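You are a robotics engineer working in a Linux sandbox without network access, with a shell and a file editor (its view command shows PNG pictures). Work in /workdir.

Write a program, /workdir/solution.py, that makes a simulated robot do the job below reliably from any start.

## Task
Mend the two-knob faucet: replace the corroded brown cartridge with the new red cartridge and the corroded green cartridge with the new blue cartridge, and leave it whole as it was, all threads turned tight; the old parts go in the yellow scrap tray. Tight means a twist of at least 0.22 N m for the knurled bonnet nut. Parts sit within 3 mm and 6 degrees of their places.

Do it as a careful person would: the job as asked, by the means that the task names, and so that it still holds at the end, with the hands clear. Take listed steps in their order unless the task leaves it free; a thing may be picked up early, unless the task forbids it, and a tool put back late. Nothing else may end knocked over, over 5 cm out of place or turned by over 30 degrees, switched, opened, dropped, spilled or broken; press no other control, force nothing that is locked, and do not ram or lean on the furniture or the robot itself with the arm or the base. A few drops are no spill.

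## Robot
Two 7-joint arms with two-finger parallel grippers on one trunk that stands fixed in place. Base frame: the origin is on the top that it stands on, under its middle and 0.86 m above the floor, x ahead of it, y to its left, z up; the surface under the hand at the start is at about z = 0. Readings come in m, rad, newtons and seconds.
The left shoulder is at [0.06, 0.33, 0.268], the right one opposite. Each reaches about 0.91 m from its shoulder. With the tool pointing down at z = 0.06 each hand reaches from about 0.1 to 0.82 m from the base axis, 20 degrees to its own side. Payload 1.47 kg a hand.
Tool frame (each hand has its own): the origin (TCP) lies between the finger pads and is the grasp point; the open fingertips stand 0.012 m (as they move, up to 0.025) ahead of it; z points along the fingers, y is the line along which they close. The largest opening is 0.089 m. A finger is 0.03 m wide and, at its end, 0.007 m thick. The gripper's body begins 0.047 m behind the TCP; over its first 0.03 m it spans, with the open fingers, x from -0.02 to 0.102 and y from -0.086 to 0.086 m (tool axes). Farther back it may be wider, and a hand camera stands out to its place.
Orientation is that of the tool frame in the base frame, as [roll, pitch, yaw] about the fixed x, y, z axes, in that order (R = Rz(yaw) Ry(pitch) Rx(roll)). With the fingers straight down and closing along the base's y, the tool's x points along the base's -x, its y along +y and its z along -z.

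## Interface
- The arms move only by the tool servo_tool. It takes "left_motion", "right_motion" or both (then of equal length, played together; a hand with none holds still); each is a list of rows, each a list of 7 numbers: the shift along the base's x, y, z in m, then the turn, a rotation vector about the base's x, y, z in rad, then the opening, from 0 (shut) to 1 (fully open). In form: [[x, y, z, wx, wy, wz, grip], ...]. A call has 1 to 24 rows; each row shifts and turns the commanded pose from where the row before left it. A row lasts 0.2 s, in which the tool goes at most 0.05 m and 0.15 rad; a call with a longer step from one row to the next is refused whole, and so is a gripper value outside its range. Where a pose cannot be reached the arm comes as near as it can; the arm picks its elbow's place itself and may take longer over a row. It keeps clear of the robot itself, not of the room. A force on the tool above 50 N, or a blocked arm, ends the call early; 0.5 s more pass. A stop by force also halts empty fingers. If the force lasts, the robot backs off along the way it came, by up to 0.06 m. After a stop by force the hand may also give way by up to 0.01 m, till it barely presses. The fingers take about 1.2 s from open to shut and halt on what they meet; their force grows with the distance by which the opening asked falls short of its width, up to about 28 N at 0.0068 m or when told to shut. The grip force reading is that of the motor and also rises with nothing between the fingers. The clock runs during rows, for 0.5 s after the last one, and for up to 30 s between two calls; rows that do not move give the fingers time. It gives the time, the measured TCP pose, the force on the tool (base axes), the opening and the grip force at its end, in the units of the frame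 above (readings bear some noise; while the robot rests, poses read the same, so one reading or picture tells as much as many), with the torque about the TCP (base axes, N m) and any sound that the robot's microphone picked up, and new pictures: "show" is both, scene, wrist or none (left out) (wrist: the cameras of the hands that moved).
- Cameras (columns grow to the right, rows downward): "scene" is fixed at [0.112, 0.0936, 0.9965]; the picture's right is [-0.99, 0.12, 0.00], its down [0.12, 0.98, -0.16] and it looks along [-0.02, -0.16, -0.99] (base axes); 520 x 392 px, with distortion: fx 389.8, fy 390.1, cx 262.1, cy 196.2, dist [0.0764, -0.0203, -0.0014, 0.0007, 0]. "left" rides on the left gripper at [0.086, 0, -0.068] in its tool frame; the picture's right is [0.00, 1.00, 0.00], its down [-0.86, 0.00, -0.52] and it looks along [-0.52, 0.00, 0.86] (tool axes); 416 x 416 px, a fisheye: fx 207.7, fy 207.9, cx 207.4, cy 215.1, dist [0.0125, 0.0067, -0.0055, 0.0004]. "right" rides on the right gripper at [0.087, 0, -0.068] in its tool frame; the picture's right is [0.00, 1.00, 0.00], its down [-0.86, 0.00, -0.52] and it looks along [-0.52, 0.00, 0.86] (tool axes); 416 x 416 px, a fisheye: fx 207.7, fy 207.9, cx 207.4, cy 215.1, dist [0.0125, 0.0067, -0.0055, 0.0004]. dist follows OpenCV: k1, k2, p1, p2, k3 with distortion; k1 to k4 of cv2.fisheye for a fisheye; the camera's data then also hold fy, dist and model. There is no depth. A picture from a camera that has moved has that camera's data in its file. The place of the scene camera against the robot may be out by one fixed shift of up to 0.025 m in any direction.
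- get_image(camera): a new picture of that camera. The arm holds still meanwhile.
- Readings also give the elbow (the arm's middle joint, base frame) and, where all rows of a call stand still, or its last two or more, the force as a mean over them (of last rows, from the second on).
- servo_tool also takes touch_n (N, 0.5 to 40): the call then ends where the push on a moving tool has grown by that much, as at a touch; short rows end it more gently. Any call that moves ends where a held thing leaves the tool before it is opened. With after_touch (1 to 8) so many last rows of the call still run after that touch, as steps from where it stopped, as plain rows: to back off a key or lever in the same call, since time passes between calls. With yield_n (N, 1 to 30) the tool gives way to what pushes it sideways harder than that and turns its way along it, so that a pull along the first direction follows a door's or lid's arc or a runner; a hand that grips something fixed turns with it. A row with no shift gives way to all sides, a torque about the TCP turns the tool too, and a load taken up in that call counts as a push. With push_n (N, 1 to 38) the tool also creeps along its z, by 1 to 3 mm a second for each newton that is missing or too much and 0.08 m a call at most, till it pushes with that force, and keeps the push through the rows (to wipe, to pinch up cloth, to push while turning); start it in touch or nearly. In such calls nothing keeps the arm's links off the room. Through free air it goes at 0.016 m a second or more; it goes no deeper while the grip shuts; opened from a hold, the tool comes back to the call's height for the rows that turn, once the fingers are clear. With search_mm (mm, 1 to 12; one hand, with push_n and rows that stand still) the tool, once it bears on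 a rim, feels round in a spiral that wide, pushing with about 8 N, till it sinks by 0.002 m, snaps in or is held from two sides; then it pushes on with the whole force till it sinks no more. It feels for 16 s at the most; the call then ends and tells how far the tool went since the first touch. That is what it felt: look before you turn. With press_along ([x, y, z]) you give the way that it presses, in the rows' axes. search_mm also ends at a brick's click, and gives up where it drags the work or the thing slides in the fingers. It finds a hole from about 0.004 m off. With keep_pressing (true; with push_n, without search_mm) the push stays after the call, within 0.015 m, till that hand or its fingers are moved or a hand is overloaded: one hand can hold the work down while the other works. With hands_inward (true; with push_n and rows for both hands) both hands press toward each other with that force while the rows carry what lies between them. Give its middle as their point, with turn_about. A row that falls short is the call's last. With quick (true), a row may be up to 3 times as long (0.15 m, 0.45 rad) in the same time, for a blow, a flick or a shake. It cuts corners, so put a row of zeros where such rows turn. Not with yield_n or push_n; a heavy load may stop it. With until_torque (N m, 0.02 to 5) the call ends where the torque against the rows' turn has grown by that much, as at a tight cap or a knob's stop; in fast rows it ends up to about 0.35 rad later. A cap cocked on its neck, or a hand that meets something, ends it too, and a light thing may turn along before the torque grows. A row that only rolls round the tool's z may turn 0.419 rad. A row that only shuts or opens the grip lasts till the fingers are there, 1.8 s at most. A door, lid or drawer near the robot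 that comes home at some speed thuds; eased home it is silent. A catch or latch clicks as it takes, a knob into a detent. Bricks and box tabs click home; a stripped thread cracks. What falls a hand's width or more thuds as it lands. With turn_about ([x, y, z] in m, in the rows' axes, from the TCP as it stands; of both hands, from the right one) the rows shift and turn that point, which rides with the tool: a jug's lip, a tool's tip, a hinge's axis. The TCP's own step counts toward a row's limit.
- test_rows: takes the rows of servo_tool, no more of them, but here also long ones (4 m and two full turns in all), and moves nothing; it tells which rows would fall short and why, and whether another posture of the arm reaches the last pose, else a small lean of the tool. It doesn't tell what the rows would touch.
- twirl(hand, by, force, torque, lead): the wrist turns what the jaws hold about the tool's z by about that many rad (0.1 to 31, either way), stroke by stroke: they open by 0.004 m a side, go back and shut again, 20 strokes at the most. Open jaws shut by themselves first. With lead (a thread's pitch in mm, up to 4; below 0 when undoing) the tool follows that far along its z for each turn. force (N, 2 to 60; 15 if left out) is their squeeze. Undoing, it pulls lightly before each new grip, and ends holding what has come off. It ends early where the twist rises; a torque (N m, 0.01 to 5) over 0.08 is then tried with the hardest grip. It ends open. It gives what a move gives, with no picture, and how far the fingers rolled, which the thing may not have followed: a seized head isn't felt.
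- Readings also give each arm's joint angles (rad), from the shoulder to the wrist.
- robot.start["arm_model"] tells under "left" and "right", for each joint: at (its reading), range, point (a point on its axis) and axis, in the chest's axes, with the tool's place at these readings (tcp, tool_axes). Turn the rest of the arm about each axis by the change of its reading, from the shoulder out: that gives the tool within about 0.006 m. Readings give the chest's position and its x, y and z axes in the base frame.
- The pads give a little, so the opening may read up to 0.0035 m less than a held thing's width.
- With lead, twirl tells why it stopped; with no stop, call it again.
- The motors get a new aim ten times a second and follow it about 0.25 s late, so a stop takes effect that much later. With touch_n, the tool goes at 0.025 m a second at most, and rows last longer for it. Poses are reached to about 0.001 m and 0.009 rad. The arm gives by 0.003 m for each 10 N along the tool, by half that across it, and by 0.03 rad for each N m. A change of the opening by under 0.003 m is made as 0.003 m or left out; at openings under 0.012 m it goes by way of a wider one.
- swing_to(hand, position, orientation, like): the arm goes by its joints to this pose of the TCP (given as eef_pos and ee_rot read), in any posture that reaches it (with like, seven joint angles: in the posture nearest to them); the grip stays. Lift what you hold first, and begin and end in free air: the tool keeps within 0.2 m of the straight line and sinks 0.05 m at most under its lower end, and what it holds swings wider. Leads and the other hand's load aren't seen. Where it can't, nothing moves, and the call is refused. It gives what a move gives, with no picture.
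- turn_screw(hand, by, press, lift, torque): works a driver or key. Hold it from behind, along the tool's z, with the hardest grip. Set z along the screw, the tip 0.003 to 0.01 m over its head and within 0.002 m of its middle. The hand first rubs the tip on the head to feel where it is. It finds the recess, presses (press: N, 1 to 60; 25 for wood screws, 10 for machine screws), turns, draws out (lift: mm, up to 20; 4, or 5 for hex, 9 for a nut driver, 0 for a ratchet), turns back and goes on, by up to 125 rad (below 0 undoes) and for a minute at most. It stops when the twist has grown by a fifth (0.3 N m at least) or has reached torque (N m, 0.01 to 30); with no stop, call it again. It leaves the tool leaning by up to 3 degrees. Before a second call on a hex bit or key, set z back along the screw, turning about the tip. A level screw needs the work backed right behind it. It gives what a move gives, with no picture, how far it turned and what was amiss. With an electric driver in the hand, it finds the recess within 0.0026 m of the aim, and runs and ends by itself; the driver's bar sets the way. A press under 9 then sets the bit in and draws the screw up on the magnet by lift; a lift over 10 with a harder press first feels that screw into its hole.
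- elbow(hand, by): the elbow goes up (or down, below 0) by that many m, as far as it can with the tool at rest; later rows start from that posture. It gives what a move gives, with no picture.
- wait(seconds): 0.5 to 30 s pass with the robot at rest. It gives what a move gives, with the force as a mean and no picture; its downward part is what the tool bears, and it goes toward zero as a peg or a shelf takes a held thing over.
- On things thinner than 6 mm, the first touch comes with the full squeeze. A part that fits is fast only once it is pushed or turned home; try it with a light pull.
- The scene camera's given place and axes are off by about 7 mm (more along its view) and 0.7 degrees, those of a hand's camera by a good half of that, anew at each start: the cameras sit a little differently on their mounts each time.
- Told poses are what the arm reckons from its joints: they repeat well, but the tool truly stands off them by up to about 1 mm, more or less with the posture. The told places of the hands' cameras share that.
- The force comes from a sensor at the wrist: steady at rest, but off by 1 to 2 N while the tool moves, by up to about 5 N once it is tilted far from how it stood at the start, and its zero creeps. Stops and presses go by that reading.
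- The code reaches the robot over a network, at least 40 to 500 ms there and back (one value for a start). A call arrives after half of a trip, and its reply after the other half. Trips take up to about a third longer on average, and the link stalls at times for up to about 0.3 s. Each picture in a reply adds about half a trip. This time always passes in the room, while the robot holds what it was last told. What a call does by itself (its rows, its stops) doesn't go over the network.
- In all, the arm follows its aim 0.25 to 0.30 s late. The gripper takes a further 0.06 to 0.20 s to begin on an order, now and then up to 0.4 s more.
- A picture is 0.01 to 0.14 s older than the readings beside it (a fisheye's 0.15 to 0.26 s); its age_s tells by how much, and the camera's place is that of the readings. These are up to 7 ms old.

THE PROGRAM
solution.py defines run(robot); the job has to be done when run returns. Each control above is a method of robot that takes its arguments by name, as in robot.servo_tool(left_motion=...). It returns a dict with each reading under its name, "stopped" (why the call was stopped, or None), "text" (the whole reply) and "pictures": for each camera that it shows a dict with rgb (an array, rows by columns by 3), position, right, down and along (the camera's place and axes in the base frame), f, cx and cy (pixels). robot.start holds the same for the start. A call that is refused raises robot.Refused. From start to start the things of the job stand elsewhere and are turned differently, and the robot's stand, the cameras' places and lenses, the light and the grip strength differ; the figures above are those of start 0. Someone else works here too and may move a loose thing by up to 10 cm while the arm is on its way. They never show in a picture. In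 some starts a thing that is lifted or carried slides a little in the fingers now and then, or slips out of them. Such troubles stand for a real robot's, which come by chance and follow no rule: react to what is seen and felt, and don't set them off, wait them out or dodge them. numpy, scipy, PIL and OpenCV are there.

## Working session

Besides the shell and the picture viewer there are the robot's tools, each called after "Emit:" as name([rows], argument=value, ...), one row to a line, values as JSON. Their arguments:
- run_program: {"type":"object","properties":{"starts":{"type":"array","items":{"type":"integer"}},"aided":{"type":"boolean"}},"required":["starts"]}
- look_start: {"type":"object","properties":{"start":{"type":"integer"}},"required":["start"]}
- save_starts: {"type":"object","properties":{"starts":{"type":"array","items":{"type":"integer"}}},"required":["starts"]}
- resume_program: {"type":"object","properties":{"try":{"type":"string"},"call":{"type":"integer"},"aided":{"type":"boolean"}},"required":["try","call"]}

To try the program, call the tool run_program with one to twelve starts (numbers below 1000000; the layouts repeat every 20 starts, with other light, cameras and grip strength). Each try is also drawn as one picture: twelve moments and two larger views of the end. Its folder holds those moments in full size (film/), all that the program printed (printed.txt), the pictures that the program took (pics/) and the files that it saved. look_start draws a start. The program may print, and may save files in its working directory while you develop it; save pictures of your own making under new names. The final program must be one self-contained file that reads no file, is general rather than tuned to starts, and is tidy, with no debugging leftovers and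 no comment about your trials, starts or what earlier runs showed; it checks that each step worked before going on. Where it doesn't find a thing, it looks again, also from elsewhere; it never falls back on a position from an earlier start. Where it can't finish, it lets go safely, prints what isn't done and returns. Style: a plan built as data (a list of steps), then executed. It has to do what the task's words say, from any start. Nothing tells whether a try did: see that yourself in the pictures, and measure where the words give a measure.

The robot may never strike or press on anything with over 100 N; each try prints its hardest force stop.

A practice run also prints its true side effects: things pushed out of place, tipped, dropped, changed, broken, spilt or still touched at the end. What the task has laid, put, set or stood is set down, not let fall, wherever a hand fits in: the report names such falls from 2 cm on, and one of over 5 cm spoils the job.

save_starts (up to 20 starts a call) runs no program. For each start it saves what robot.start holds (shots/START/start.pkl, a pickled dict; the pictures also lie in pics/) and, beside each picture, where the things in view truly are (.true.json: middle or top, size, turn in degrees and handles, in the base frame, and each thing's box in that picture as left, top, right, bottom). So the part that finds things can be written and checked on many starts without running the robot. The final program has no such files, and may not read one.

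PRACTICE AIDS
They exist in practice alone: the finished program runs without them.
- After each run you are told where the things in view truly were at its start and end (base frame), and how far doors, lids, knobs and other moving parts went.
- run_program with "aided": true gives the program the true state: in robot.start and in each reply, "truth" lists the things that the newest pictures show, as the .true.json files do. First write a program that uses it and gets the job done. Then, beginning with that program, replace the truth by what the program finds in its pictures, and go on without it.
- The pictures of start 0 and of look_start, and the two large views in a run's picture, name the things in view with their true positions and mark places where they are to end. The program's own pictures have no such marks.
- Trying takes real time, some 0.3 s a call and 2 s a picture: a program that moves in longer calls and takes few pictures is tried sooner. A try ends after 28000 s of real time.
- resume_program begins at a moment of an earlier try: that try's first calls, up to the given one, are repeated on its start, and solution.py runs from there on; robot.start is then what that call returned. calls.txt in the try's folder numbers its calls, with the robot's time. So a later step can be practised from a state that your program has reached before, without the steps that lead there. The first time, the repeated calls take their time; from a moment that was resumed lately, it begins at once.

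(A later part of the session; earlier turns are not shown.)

View /workdir/dev/m.png

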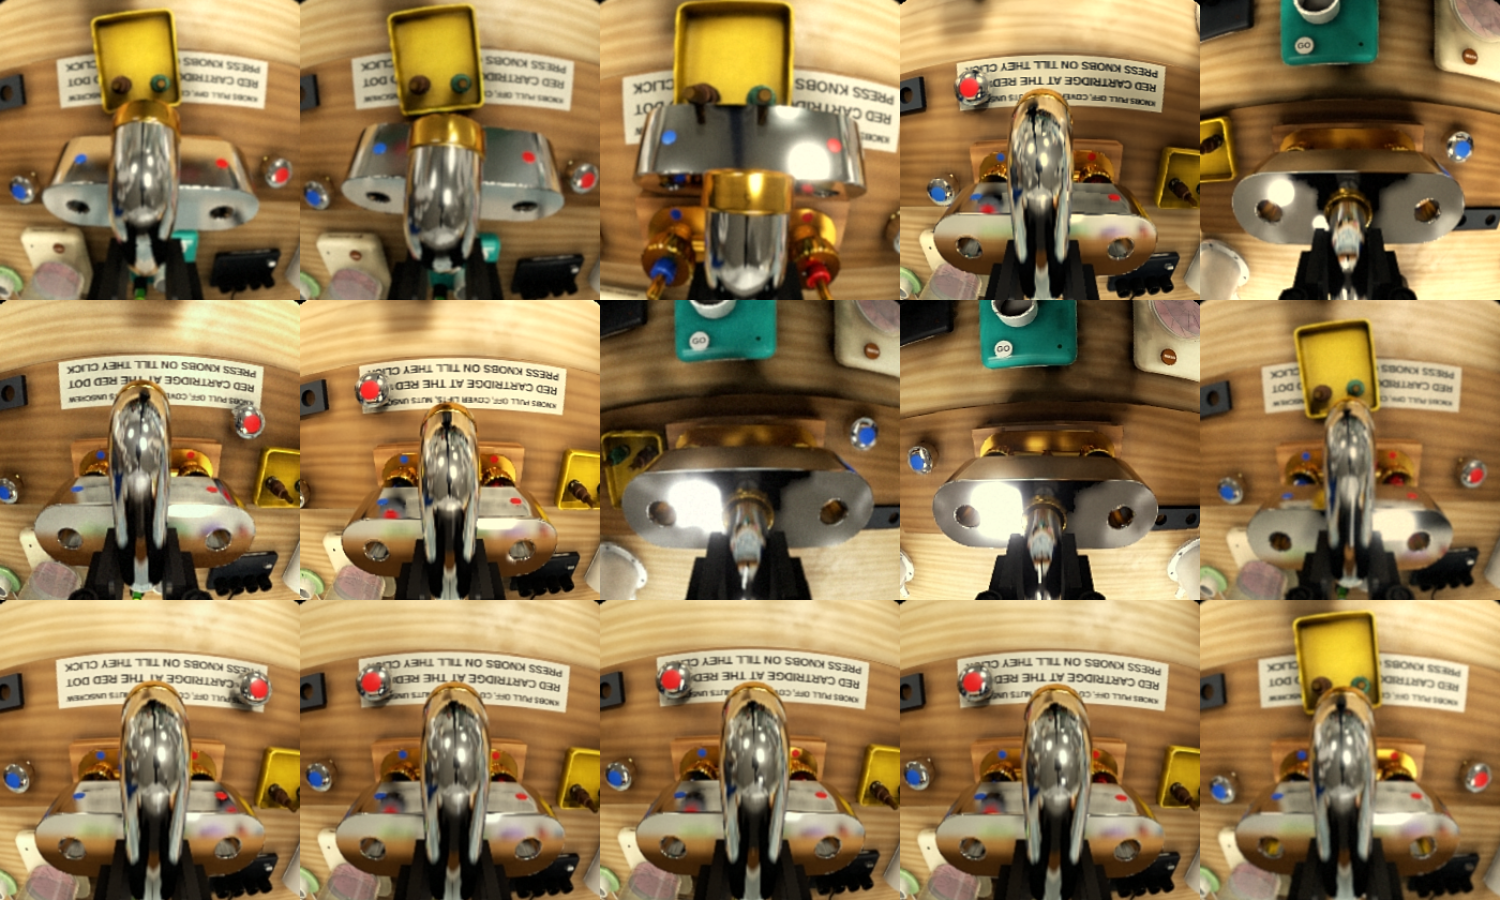

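```bash
cd /workdir; ls runs | tail -5; wc -l src/*; cat src/7_job.py
```

```text
060_start147
060_start148
060_start149
061_start145
062_start145
  344 src/1_core.py
  202 src/2_view.py
  154 src/3_things.py
  253 src/4_motion.py
  296 src/5_find.py
  290 src/6_handle.py
  364 src/7_job.py
 1903 total


# ---------------------------------------------------------------- the work on the faucet

STROKE = 5.2            # rad that the wrist turns a nut with one grip
LEAD = 0.00024          # m that a nut moves for each rad
TIGHT = 0.36            # N m at the wrist, well over the 0.22 that are asked


class Plumber(Handler):
    """The steps of the job; each can be begun again from whatever state a failed attempt has left."""

    def lay_out(self, spare):
        """Stand a spare up while the bench is still free; one that the faucet hems in waits till the cover is off."""
        with suppress(NoWay):
            self.stand_up(spare, gone=[part for part in self.parts.values() if part.place == "seat"])
        self.park(spare)

    def take_hold(self, part, hands=None):
        """Grip a part on its seat; give the hand."""
        arm, pose, _ = self.reach(self.grips(part, hands), HOVER, part.kind.opening, but=self.fitted(part))
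        self.lower_around(arm, part, pose)
        self.shut_on(arm, part)
        return arm

    def fitted(self, part):
        """A part, with those on its valve that lie between the fingers when it is gripped."""
        return [part] + [other for other in self.parts.values()
                         if other.side == part.side and other.place == "seat" and other.kind.name == "cartridge"]

    def hold_board(self, arm):
        """Poise a hand over its own side of the faucet: over the knob, or else astride the bare stem."""
        on_knob = self.parts["red knob" if arm.sign > 0 else "blue knob"].place == "seat"
        rot = self.faucet.rot @ turn(AHEAD, -arm.sign * 0.45) @ down(-arm.sign * math.pi / 2)
        spot = self.faucet((0, arm.sign * VALVE, 0.122) if on_knob else (0, arm.sign * (VALVE + 0.004), 0.089))
        pose = Pose(spot - rot @ (0.015, 0, 0.025), rot)
        self.rest(self.other(arm))
        arm.prepare_jaws(0.0 if on_knob else 0.022)
        if not self.travel(arm, pose.raised(0.035), [pose]):
            raise NoWay("no hand finds a way to hold the faucet down")
        arm.trim()
        arm.move(pose.raised(0.006), touch_n=5)

    def pull_off(self, part):
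        """Pull a knob or a stuck cartridge off while the other hand holds the faucet down."""
        self.sight_faucet()
        arm = self.arms[part.side > 0]
        helper, grip = self.other(arm), top_grip(part, -arm.sign * math.pi / 2)
        self.hold_board(helper)
        arm.prepare_jaws(part.kind.opening)
        if not self.travel(arm, (part.pose @ grip).raised(HOVER), [part.pose @ grip]):
            raise NoWay(f"no hand finds a way to the {part.name}")
        self.lower_around(arm, part, part.pose @ grip)
        try:
            if not helper.rise(-0.025, touch_n=3)["stopped"]:
                raise Trouble("the helping hand did not find the faucet")
            helper.bear_down(14)
            self.shut_on(arm, part)
            self.hold(arm, part)
            self.draw(arm, 42)
        finally:
            helper.path([helper.pose.raised(0.04), Pose(helper.pos + (0, helper.sign * 0.15, 0.1), helper.aim.rot)])

    def draw(self, arm, most):
        """Draw the held part straight up off its seat, with no more than this force."""
        part, seated = arm.load, arm.pos[2]
        arm.slide(0.048, most)
        if arm.gap > 0.005 and (arm.pos[2] < seated + 0.044 or arm.force[2] < -6):
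            arm.slide(seated - arm.pos[2], 20)
            self.leave_seated(arm)
            raise Stuck(f"the {part.name} does not come off")
        self.check_load(arm)

    def lift_cover(self, cover):
        """Lift the cover over the stems, once no knob is in its way."""
        for knob in (self.parts["blue knob"], self.parts["red knob"]):
            if knob.place == "seat":
                self.take_off(knob)
        arm = self.take_hold(cover)
        self.hold(arm, cover)
        self.lift(arm, 0.08, step=0.012)

    def unscrew(self, nut):
        """Undo a nut stroke by stroke, till a light tug shows that it is free, and lift it over the stem."""
        self.sight_faucet()
        arm = self.take_hold(nut)
        for stroke in range(8):
            self.regrip(arm, nut, 1, min(stroke * STROKE * LEAD, 0.005))
            arm.roll(STROKE, 1.4 * STROKE * LEAD)
            undone = arm.pos[2]
            arm.slide(0.012, 4)
            if arm.pos[2] > undone + 0.01 and arm.force[2] > -4:
                nut.pose = upright(at_height(arm.pos, arm.pos[2] - nut.kind.grip[2]))
                self.hold(arm, nut)
                return self.lift(arm, 0.05, step=0.012)
        raise Trouble(f"the {nut.name} does not come off")

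    def regrip(self, arm, nut, way, height):
        """Open, wind the wrist back for a stroke in this direction, and grip the nut at a height above its seat."""
        pos = self.seat(nut)(nut.kind.grip) + (height - 0.0015) * UP
        arm.jaws(nut.kind.opening)
        arm.move(Pose(pos, levelled(arm.aim.rot)))
        arm.wind_back(way)
        arm.trim()
        self.shut_on(arm, nut)

    def pull_cartridge(self, cartridge, hands=None):
        """Draw a cartridge out; call on the other hand if the faucet would rise with it."""
        self.sight_faucet()
        arm = self.take_hold(cartridge, hands)
        self.hold(arm, cartridge)
        try:
            self.draw(arm, 13)
        except Stuck:
            self.pull_off(cartridge)

    def take_off(self, part):
        """Take a part off the faucet and stand it aside."""
        if part.place == "seat":
            {"knob": self.pull_off, "cover": self.lift_cover, "nut": self.unscrew,
             "cartridge": self.pull_cartridge}[part.kind.name](part)
        self.park(part)

    def shift(self, part):
        """Stand a loose part at a free spot, out of the cover's way."""
        if part.place != "hand":
            self.pick(part)
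        self.park(part)

    def scrapped(self):
        """The parts that are in the tray."""
        return [part for part in self.parts.values() if part.place == "bench" and part.kind.name != "tray"
                and self.in_tray(part.pose(part.points.mean(0)))]

    def tray_places(self):
        """The poses in which a cartridge can stand in the tray; those that are taken have an infinite cost.

        Setting a part down where the tray overhangs the board would tip the tray.
        """
        tray, board, places = self.parts["tray"], Relief([self.faucet(BOARD)]), []
        for spot in tray.pose([(x, y, TRAY_FLOOR) for x in (-0.02, 0.02) for y in (-0.027, 0.027)]):
            room = min((apart(spot, part.pose(part.points.mean(0))) for part in self.scrapped()), default=1.0)
            overhangs = board.under(spot + disc(0.005, 0)).min() < tray.pose.pos[2] - 0.005
            cost = math.inf if room < 0.035 else (room < 0.05) + 6 * overhangs
            places += [(upright(spot, yaw), cost) for yaw in around(12)]
        return places

    def scrap(self, old):
        """Draw an old cartridge out and stand it in the tray."""
        tray = self.parts["tray"]
        self.park(tray)
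        hands = self.hands_for(old, self.tray_places(), but=[tray])
        if old.place == "seat":
            self.pull_cartridge(old, hands)
        else:
            self.park(old)
            if old in self.scrapped():
                return
            self.stand_up(old)
            self.fetch(old, hands)
        arm, contents = self.holder_of(old), self.scrapped()
        pose = tray.pose.inverse() @ self.carry(arm, self.tray_places(), 0.08, but=[tray])
        if not self.confirm(arm, tray):
            for part in (tray, *contents):
                self.locate(part)
            pose = tray.pose.inverse() @ self.carry(arm, self.tray_places(), 0.08, but=[tray])
        self.set_down(arm, tray.pose @ pose)
        if not self.confirm(arm, old):
            self.locate(old)
        if old not in self.scrapped():
            raise Trouble(f"the {old.name} is not in the tray")

    def check_scrap(self, old):
        """See that an old cartridge is still in the tray, and put it back if it is not."""
        arm = self.poise(vec(max(old.pose.pos[0], 0.19), old.pose.pos[1], 0.2))
        for part in (self.parts["tray"], old):
            if part.place == "bench" and not self.confirm(arm, part):
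                part.place = None
        self.scrap(old)

    def bring(self, part, yaws, hover):
        """Fetch a loose part and hold it over its seat; give the hand and its pose once the part is down."""
        self.stand_up(part)
        self.sight_faucet()
        places = [(self.seat(part) @ upright((0, 0, 0), yaw), cost) for yaw, cost in yaws]
        arm = self.fetch(part, self.hands_for(part, places, but=self.fitted(part)))
        return arm, self.carry(arm, places, hover, but=self.fitted(part))

    def feel_in(self, arm, pose, within, slack=0.0):
        """Lower the held part, feeling for the way in, till it is within this much of its seat, or nearly."""
        arm.trim()
        arm.move(pose.raised(-0.004), touch_n=2.5)
        for _ in range(2):
            self.check_load(arm)
            if arm.pos[2] > pose.pos[2] + within:
                arm.stay(3, push_n=8, search_mm=3)
        self.check_load(arm)
        if arm.pos[2] > pose.pos[2] + within + slack:
            raise Trouble(f"the {arm.load.name} does not go onto its seat")

    def leave_seated(self, arm):
        arm.load.pose = self.seat(arm.load)
        self.let_go(arm, "seat")

    def touch_top(self, part, arms):
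        """Touch a seated part's top with shut fingers; give the hand, and its pose if the part sat home."""
        top = self.seat(part)((0, 0, part.height + tip_reach(0)))
        options = [Option(arm, Pose(top, down(yaw))) for arm in arms for yaw in around(12)]
        arm, pose, _ = self.reach(options, 0.03, 0.0, but=[part])
        arm.trim()
        if not arm.move(pose.raised(-0.008), touch_n=3)["stopped"]:
            raise Trouble(f"the top of the {part.name} is not felt")
        return arm, pose

    def gauge(self, knob):
        """Let the hand on a knob's side feel, on the knob's top, how high its fingertips truly are."""
        arm, pose = self.touch_top(knob, [self.arms[knob.side > 0]])
        if abs(arm.pos[2] - pose.pos[2]) > 0.007:
            raise Trouble(f"the {knob.name} is not as high as it should be")
        arm.sag += arm.pos[2] - pose.pos[2]
        arm.aim = arm.pose
        arm.rise(0.04)

    def press(self, part):
        """Press on a seated part's top; give how far it then stands proud, and what was heard."""
        arm, pose = self.touch_top(part, self.arms)
        heard = arm.slide(-0.02, 35)
        proud = arm.pos[2] - pose.pos[2]
        arm.move(pose.raised(0.04))
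        return proud, heard

    def insert(self, new):
        """Put a new cartridge into its valve and press it home."""
        if new.place != "seat":
            arm, pose = self.bring(new, [(yaw, 0) for yaw in around(12)], 0.04)
            self.feel_in(arm, pose, 0.023)
            arm.slide(pose.pos[2] - 0.002 - arm.pos[2], 28, axis=pose.pos)
            self.leave_seated(arm)
        if abs(self.press(new)[0]) > 0.0025:
            self.take_off(new)
            raise Trouble(f"the {new.name} does not sit home")

    def screw_on(self, nut):
        """Set a nut on its thread, run it down and turn it tight.

        A nut on its head looks much like an upright one, so one that takes no thread is turned over.
        """
        self.take_off(nut)
        arm, pose = self.bring(nut, [(yaw, 0) for yaw in around(12)], 0.062)
        arm.wind_back(-1)
        pose = Pose(self.seat(nut).pos - arm.aim.rot @ arm.load_pose.pos, arm.aim.rot)
        arm.move(Pose(at_height(pose.pos, arm.aim.pos[2]), pose.rot))
        self.feel_in(arm, pose, 0.006, slack=0.012)
        arm.load, nut.place, nut.pose = None, "seat", self.seat(nut)
        for stroke in range(7):
            if stroke or arm.sign * arm.joints[6] < 2.5:
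                self.regrip(arm, nut, -1, max(0.004 - stroke * STROKE * LEAD, 0))
            if "torque" in (arm.roll(-STROKE, until_torque=0.15, push_n=3)["stopped"] or ""):
                break
        if stroke < 2:
            raise Trouble(f"the {nut.name} jams before it is down")
        twist = self.tighten(arm, nut)
        arm.jaws(nut.kind.opening)
        arm.rise(0.06, step=0.02)
        if twist < 0.1:
            self.take_off(nut)
            nut.pose = nut.pose @ Pose(nut.height * UP, turn(AHEAD, math.pi))
        if twist < 0.3:
            raise Trouble(f"the {nut.name} does not get tight")

    def tighten(self, arm, nut):
        """Turn a run-down nut in small steps; give the greatest twist that it took."""
        self.regrip(arm, nut, -1, -0.001)
        twist = 0.0
        for _ in range(40):
            arm.roll(-0.03)
            twist = max(twist, arm.torque[2])
            if twist >= TIGHT:
                break
        return twist

    def fit_cover(self, cover):
        """Lower the cover over the stems, and centre it in its play."""
        self.take_off(cover)
        arm, pose = self.bring(cover, [(0, 0)], 0.082)
        self.feel_in(arm, pose, 0.003)
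        arm.move(Pose(at_height(pose.pos, arm.pos[2] + 0.0005), pose.rot), touch_n=4)
        self.leave_seated(arm)

    def fit_knob(self, knob):
        """Set a knob on its stem and press it till it snaps on."""
        if knob.place != "seat":
            arm, pose = self.bring(knob, [(yaw, 4 * abs(yaw)) for yaw in around(24)], 0.036)
            self.feel_in(arm, pose, 0.012)
            self.leave_seated(arm)
        proud, heard = self.press(knob)
        if abs(proud) > 0.0025 or not ("snap" in heard or self.is_fast(knob)):
            self.take_off(knob)
            raise Trouble(f"the {knob.name} does not snap on")

    def is_fast(self, knob):
        """Try a seated knob with a light pull."""
        arm = self.take_hold(knob)
        before = arm.force[2]
        arm.rise(0.002)
        pull = before - arm.force[2]
        arm.rise(-0.002)
        arm.jaws(knob.kind.opening)
        arm.rise(HOVER, step=0.02)
        return pull > 2

    def withdraw(self):
        """Take the hands away from the work."""
        for arm in self.arms:
            self.rest(arm)


PLAN = [
    ("survey",), ("gauge", "blue knob"), ("gauge", "red knob"),
    ("lay_out", "red cartridge"), ("lay_out", "blue cartridge"),
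    ("take_off", "blue knob"), ("take_off", "red knob"), ("take_off", "cover"),
    ("take_off", "red nut"), ("scrap", "brown cartridge"), ("insert", "red cartridge"), ("screw_on", "red nut"),
    ("take_off", "blue nut"), ("scrap", "green cartridge"), ("insert", "blue cartridge"), ("screw_on", "blue nut"),
    ("fit_cover", "cover"), ("fit_knob", "red knob"), ("fit_knob", "blue knob"),
    ("sight_faucet",), ("check_scrap", "brown cartridge"), ("check_scrap", "green cartridge"), ("withdraw",),
]
# What to do before one more go at a step that has failed: the fitted cover may hem a loose knob in, or hide it.
DETOURS = {
    ("fit_knob", "red knob"): [("take_off", "cover"), ("shift", "red knob"), ("fit_cover", "cover")],
    ("fit_knob", "blue knob"): [("take_off", "cover"), ("shift", "blue knob"), ("fit_cover", "cover"),
                                ("fit_knob", "red knob")],
}
ATTEMPTS = 7


def attempt(plumber, action, *names):
    """Do one step, backing off and beginning it again after trouble; tell whether it got done."""
    parts = [plumber.parts[name] for name in names]
    for _ in range(ATTEMPTS):
        try:
            plumber.free_hands(keep=parts)
            getattr(plumber, action)(*parts)
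            return True
        except (Trouble, plumber.robot.Refused) as trouble:
            print(f"{action} {' '.join(names)}: {trouble}")
            with suppress(Trouble, plumber.robot.Refused):
                plumber.back_off()
                if isinstance(trouble, Bump):
                    plumber.look_round()
    return False


def run(robot):
    plumber, steps, detours = Plumber(robot), list(PLAN), dict(DETOURS)
    while steps:
        if attempt(plumber, *steps[0]):
            del steps[0]
        elif steps[0] in detours:
            steps[:0] = detours.pop(steps[0])
        else:
            attempt(plumber, "withdraw")
            print("Not done:", "; ".join(map(" ".join, steps)))
            return
    print("The faucet is mended.")
```

```bash
cd /workdir; cat src/6_handle.py
```

```text
# ---------------------------------------------------------------- taking up and putting down

HOVER = 0.045           # how high a hand waits over a grip
SLACK = 0.003           # the fingertips may meet the surface this much before the part that they set down

# Grips across a round part that lies: the hand's slant towards the part's top, its roll, and a cost.
# The steeply slanted ones can stand it up at once; the others can only lay it down somewhere handier.
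SIDE_GRIPS = [(slant, roll, 1.2 - slant if slant > least else 8) for roll, least in ((math.pi, 0.42), (0, 0.92))
              for slant in np.arange(-0.95, 1.2, 0.1)]
TURNING_GRIPS = (0.55, math.pi), (1.05, 0)      # these suit a part both when it lies and when it stands


def side_grip(part, slant, roll):
    """The tool's pose in the axes of a lying part, with the fingertips just clear of the surface."""
    rot = turn(LEFT, slant - math.pi / 2) @ down(roll)
    tips = vec(part.radius - 0.0025 - 0.015 * abs(math.sin(slant)), 0, 0.0045 + 0.015 * math.cos(slant))
    return Pose(tips - 0.025 * rot[:, 2], rot)


def top_grip(part, yaw):
    return Pose(part.kind.grip, down(yaw))


def slanted_grip(part, yaw, slant):
    """A grip from above on a standing part, with the hand leaning about the line along which it closes."""
    rot = turn(UP, yaw) @ turn(LEFT, slant) @ DOWN
    tips = part.kind.grip - 0.0215 * UP + math.copysign(0.006, slant) * rot[:, 0]
    return Pose(tips - 0.025 * rot[:, 2], rot)


def release_gap(arm):
    """The opening at which a hand lets go of its part."""
    return max(arm.load.kind.opening, arm.load_gap + 0.01)


class Handler(Finder):
    """Takes parts up and puts them down."""

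    def grips(self, part, hands=None):
        """The ways to take a part as it stands or lies; hands holds a cost for each hand.

        Close to its own base an arm can only reach with a slanted hand, which is a last resort for a standing part.
        """
        if part.kind.name == "cover":
            slants, cost = (0, 0.35, 0.7, -0.35) if part.place == "bench" else (0,), 8 * (not part.lies)
            grips = [(part.pose @ Pose(part.kind.grip, turn(LEFT, slant) @ down(yaw)), cost * bool(slant))
                     for slant in slants for yaw in (0, math.pi)]
        elif part.pose.tilt > 2.4:
            grips = [(upright(part.pose(part.height * UP), yaw) @ side_grip(part, *grip), 0)
                     for yaw in around(12) for grip in TURNING_GRIPS]
        elif part.lies:
            axes = Pose(part.pose.pos, lean(part.pose.tilt, part.heading))
            grips = [(axes @ side_grip(part, slant, roll), cost) for slant, roll, cost in SIDE_GRIPS]
        else:
            grips = [(part.pose @ top_grip(part, yaw), 4 * (part.kind.name == "knob") * abs(math.cos(yaw)))
                     for yaw in around(24)]
            grips += [(part.pose @ slanted_grip(part, yaw, slant), 8)
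                      for yaw in around(16) for slant in (0.55, -0.55) if part.place == "bench"]
        return [Option(arm, pose, cost + (hands[arm] if hands else 0) + 4 * (arm is part.balked))
                for arm in self.arms for pose, cost in grips]

    def edge_grips(self, part):
        """Ways to take a round part that is up against something: if it lies by its ends, and a little off centre."""
        if abs(part.pose.tilt - math.pi / 2) < 0.25:
            tips = part.pose(part.height / 2 * UP) - (part.radius - 0.003) * UP
            poses = [Pose(tips + tip_reach(part.height) * UP, down(part.heading + side * math.pi / 2))
                     for side in (1, -1)]
        else:
            poses = [part.pose @ top_grip(part, yaw) for yaw in around(12)
                     if part.kind.name == "cartridge" and not part.lies]
        return [Option(arm, pose @ upright(shift * AHEAD), 200 * abs(shift))
                for arm in self.arms for pose in poses for shift in (0, 0.009, -0.009)]

    def hands_for(self, part, places, but):
        """For each hand, how awkward it would be to stand a part at the handiest of these places."""
        relief, hand = self.relief(but), hand_points(part.kind.opening)
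        return {arm: min(20, *(cost + self.strain(arm, pose @ top_grip(part, yaw), hand, relief)
                               for pose, cost in places for yaw in around(4))) for arm in self.arms}

    def lower_around(self, arm, part, pose):
        """Lower the open fingers to a pose round a part."""
        arm.move(Pose(at_height(pose.pos, min(arm.aim.pos[2], pose.pos[2] + HOVER)), pose.rot))
        arm.trim()
        if arm.move(pose, touch_n=5)["stopped"]:
            if arm.pos[2] > pose.pos[2] + 0.004:
                raise self.bump(arm, f"the fingers met something on their way round the {part.name}")
            arm.rise(0.0015)
        else:
            arm.trim()

    def shut_on(self, arm, part, width=None):
        """Shut the jaws, and check that the part is between them."""
        arm.jaws(0)
        excess = arm.gap - (width or part.kind.width)
        if abs(excess) > 0.0065:
            if excess < 0:
                part.place = None
            raise Trouble(f"the jaws did not close on the {part.name}")

    def hold(self, arm, part):
        """Note that a part now rides with the hand, midway between the jaws."""
        pose = arm.pose.inverse() @ part.pose
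        across = pose(part.points)[:, 1]
        arm.load, arm.load_gap = part, arm.gap
        arm.load_pose = Pose(pose.pos - (across.min() + across.max()) / 2 * LEFT, pose.rot)
        part.place, part.misses = "hand", 0

    def lift(self, arm, by, **options):
        arm.rise(by, **options)
        self.check_load(arm)

    def holder_of(self, part):
        return next((arm for arm in self.arms if arm.load is part), None)

    def approach(self, part, hands):
        """Bring a hand over a loose part, with narrower jaws or another grip where it is hemmed in.

        Give the option taken, and the width that the jaws will meet.
        """
        width = max(part.kind.width, 0.0205 * part.lies)
        ways = [(self.grips(part, hands), width, part.kind.opening),
                (self.grips(part, hands), width, (part.kind.opening + width) / 2),
                (self.edge_grips(part), *((part.height, part.height + 0.014) if part.lies else (width, width + 0.012)))]
        for options, width, opening in ways[::-1] if part.misses > 2 else ways:
            with suppress(NoWay):
                return self.reach(options, HOVER, opening, but=[part]), width
        raise NoWay(f"no hand gets at the {part.name}")

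    def take_up(self, part, hands=None):
        """Take a loose part up, wherever it has got to; give the hand that holds it.

        Glare can hide a part from the hand that hovers over it, so it is enough that it is found again in its place.
        """
        doubted = None
        for _ in range(4):
            if part.place is None:
                self.locate(part)
            (arm, pose, _), width = self.approach(part, hands)
            grip, part.place = part.pose.inverse() @ pose, None
            if self.confirm(arm, part) or (doubted and apart(doubted.pos, part.pose.pos) < 0.008):
                part.misses += 1
                self.lower_around(arm, part, part.pose @ grip)
                self.shut_on(arm, part, width)
                self.hold(arm, part)
                self.lift(arm, 0.02, step=0.01)
                return arm
            doubted = part.pose
        raise Trouble(f"the {part.name} is not where it was seen")

    def pick(self, part, hands=None):
        """Take a loose part up; where no hand gets at it, first put its neighbours somewhere else."""
        with suppress(NoWay):
            return self.take_up(part, hands)
        loose = [other for other in self.parts.values() if other is not part and other.place == "bench"
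                 and other.kind.name != "tray" and not self.in_tray(other.pose.pos)]
        for other in sorted(loose, key=lambda other: apart(other.pose.pos, part.pose.pos)):
            if apart(other.pose.pos, part.pose.pos) < 0.15:
                with suppress(NoWay):
                    self.take_up(other)
                self.park(other, away_from=[part.pose.pos])
                with suppress(NoWay):
                    return self.take_up(part, hands)
        raise NoWay(f"no hand gets at the {part.name}")

    def fetch(self, part, hands):
        """Take a standing part up from above."""
        arm = self.pick(part, hands)
        if arm.load_pose.tilt < math.pi - 0.15:
            raise Trouble(f"the {part.name} is not held from above")
        return arm

    def spots(self, part, away_from):
        """Poses at which a part could stand free on the board or the table, with their costs, best first."""
        relief = Relief(TRUNK + self.keep_out + self.solids(but=[part]) + self.cover_room())
        clearance = cv2.distanceTransform((relief.grids[0] < 0.02).astype(np.uint8), cv2.DIST_L2, 5) * relief.CELL
        is_cover = part.kind.name == "cover"
        base = block((-0.036, 0.036), (-0.086, 0.086), (0, 0)) if is_cover else disc(part.radius + 0.012, 0)
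        grid = self.faucet(block((-0.2, 0.08), (-0.44, 0.28), (0, 0), pitch=0.01))
        spots = []
        for yaw in around(4) if is_cover else (0,):
            rot = self.faucet.rot @ turn(UP, yaw)
            ground = relief.under(grid[:, None] + base @ rot.T)
            cells = relief.cells(grid[:, None] + part.points @ rot.T)
            for pos, heights, room in zip(grid, ground, clearance[cells[..., 1], cells[..., 0]].min(1)):
                if np.ptp(heights) == 0 and room > 0.012:
                    cost = (40 * max(0, 0.06 - room) + 20 * max(0, 0.23 - pos[0]) + 0.3 * abs(yaw)
                            + 3 * apart(pos, self.seat(part).pos) + (heights[0] == 0 and not is_cover)
                            + sum(40 * max(0, 0.26 - apart(pos, arm.chain.points[0])) for arm in self.arms)
                            + sum(3 for point in away_from if apart(pos, point) < 0.12)
                            + sum(3 for point in self.bumps if apart(pos, point) < 0.06))
                    spots.append((Pose(at_height(pos, heights[0]), rot), cost))
        chosen = []
        for pose, cost in sorted(spots, key=lambda spot: spot[1]):
            if len(chosen) < 30 and all(apart(pose.pos, other.pos) > 0.035 or pose.rot is not other.rot
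                                        for other, _ in chosen):
                chosen.append((pose, cost))
        return chosen

    def lying_places(self, arm, spots):
        """Poses in which the held part could lie at these spots so that it is easy to stand up, with their costs."""
        part, fingers = arm.load, arm.load_pose.rot[2]
        relief, hand = self.relief(), hand_points(part.kind.opening)
        hand_on_top = upright((0, 0, 0), -math.atan2(fingers[1], fingers[0]))
        label = Relief([self.faucet(LABEL)])
        for spot, cost in spots:
            for heading in around(8):
                pose = Pose(spot.pos, lean(math.pi / 2, heading)) @ upright((-part.radius, 0, -0.0135))
                if relief.room(pose(part.points) + 0.001 * UP, 0.01) > 0:
                    later = min(self.strain(next_arm, pose @ side_grip(part, *grip), hand, relief)
                                for next_arm in self.arms for grip in TURNING_GRIPS)
                    yield pose @ hand_on_top, 20 + cost + min(later, 20) + 3 * bool(label.under(spot.pos, 0.02))

    def carry(self, arm, places, hover, but=()):
        """Bring the held part over the handiest of these poses; give the tool's pose for it."""
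        options = [Option(arm, pose.raised(SLACK) @ arm.load_pose.inverse(), cost) for pose, cost in places]
        try:
            return self.reach(options, hover - SLACK, release_gap(arm), but).pose.raised(-SLACK)
        except NoWay:
            arm.load.balked = arm
            raise

    def set_down(self, arm, pose):
        """Lower the held part till it stands, and let go of it."""
        part = arm.load
        touched = arm.path([pose.raised(0.02), pose.raised(-0.03)], touch_n=2.5)["stopped"]
        self.check_load(arm)
        if not touched or arm.pos[2] > pose.pos[2] + 0.014:
            raise self.bump(arm, f"the {part.name} did not come down on the surface")
        part.pose = Pose(at_height(arm.pos, pose.pos[2]), pose.rot) @ arm.load_pose
        self.let_go(arm, "bench")

    def let_go(self, arm, place):
        """Open the jaws and rise clear of the part."""
        arm.jaws(release_gap(arm))
        arm.load.place, arm.load = place, None
        arm.rise(HOVER, step=0.02)

    def park(self, part, away_from=()):
        """Stand a part that is in a hand at a free spot, or find one that has got lost."""
        if part.place == "hand":
            arm, spots = self.holder_of(part), self.spots(part, away_from)
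            if part.kind.name == "cover":
                places = spots
            else:
                places = [(spot @ upright((0, 0, 0), yaw), cost) for spot, cost in spots for yaw in around(12)]
                places += self.lying_places(arm, spots) if part.lies else []
            try:
                pose = self.carry(arm, places, 0.025)
            except NoWay:
                if not part.lies:
                    raise
                pose = self.carry(arm, [(part.pose, 0)], 0.025)
            self.set_down(arm, pose)
            if not self.confirm(arm, part):
                part.place = None
        if part.place is None:
            self.locate(part)

    def free_hands(self, keep=()):
        """Put down what the hands hold, except for these parts."""
        for arm in self.arms:
            if arm.load and arm.load not in keep:
                self.park(arm.load)

    def stand_up(self, part, gone=()):
        """Get a loose part to stand on its foot, where a hand can take it from above once these parts are gone."""
        self.park(part)
        tried = []
        while part.lies or min(self.hands_for(part, [(part.pose, 0)], but=[part, *gone]).values()) > 4:
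            if len(tried) == 6:
                raise Trouble(f"the {part.name} does not get to stand within reach")
            tried.append(part.pose.pos)
            self.pick(part)
            self.park(part, away_from=tried[1:])

    def back_off(self):
        """After trouble, bring both hands up into free air; one that holds nothing loose opens first."""
        for arm in self.arms:
            with suppress(Trouble):
                self.check_load(arm)
            if arm.pos[2] < 0.17:
                if not arm.load and arm.asked_gap == 0 and arm.gap > 0.005:
                    arm.jaws(min(FULL_GAP, arm.gap + 0.012))
                if arm.load and apart(arm.pos, self.faucet.pos) < 0.07:
                    arm.slide(0.03, 20)
                arm.move(Pose(at_height(arm.pos, 0.18), arm.aim.rot), step=0.02)
            if not arm.load:
                arm.prepare_jaws(FULL_GAP)
```

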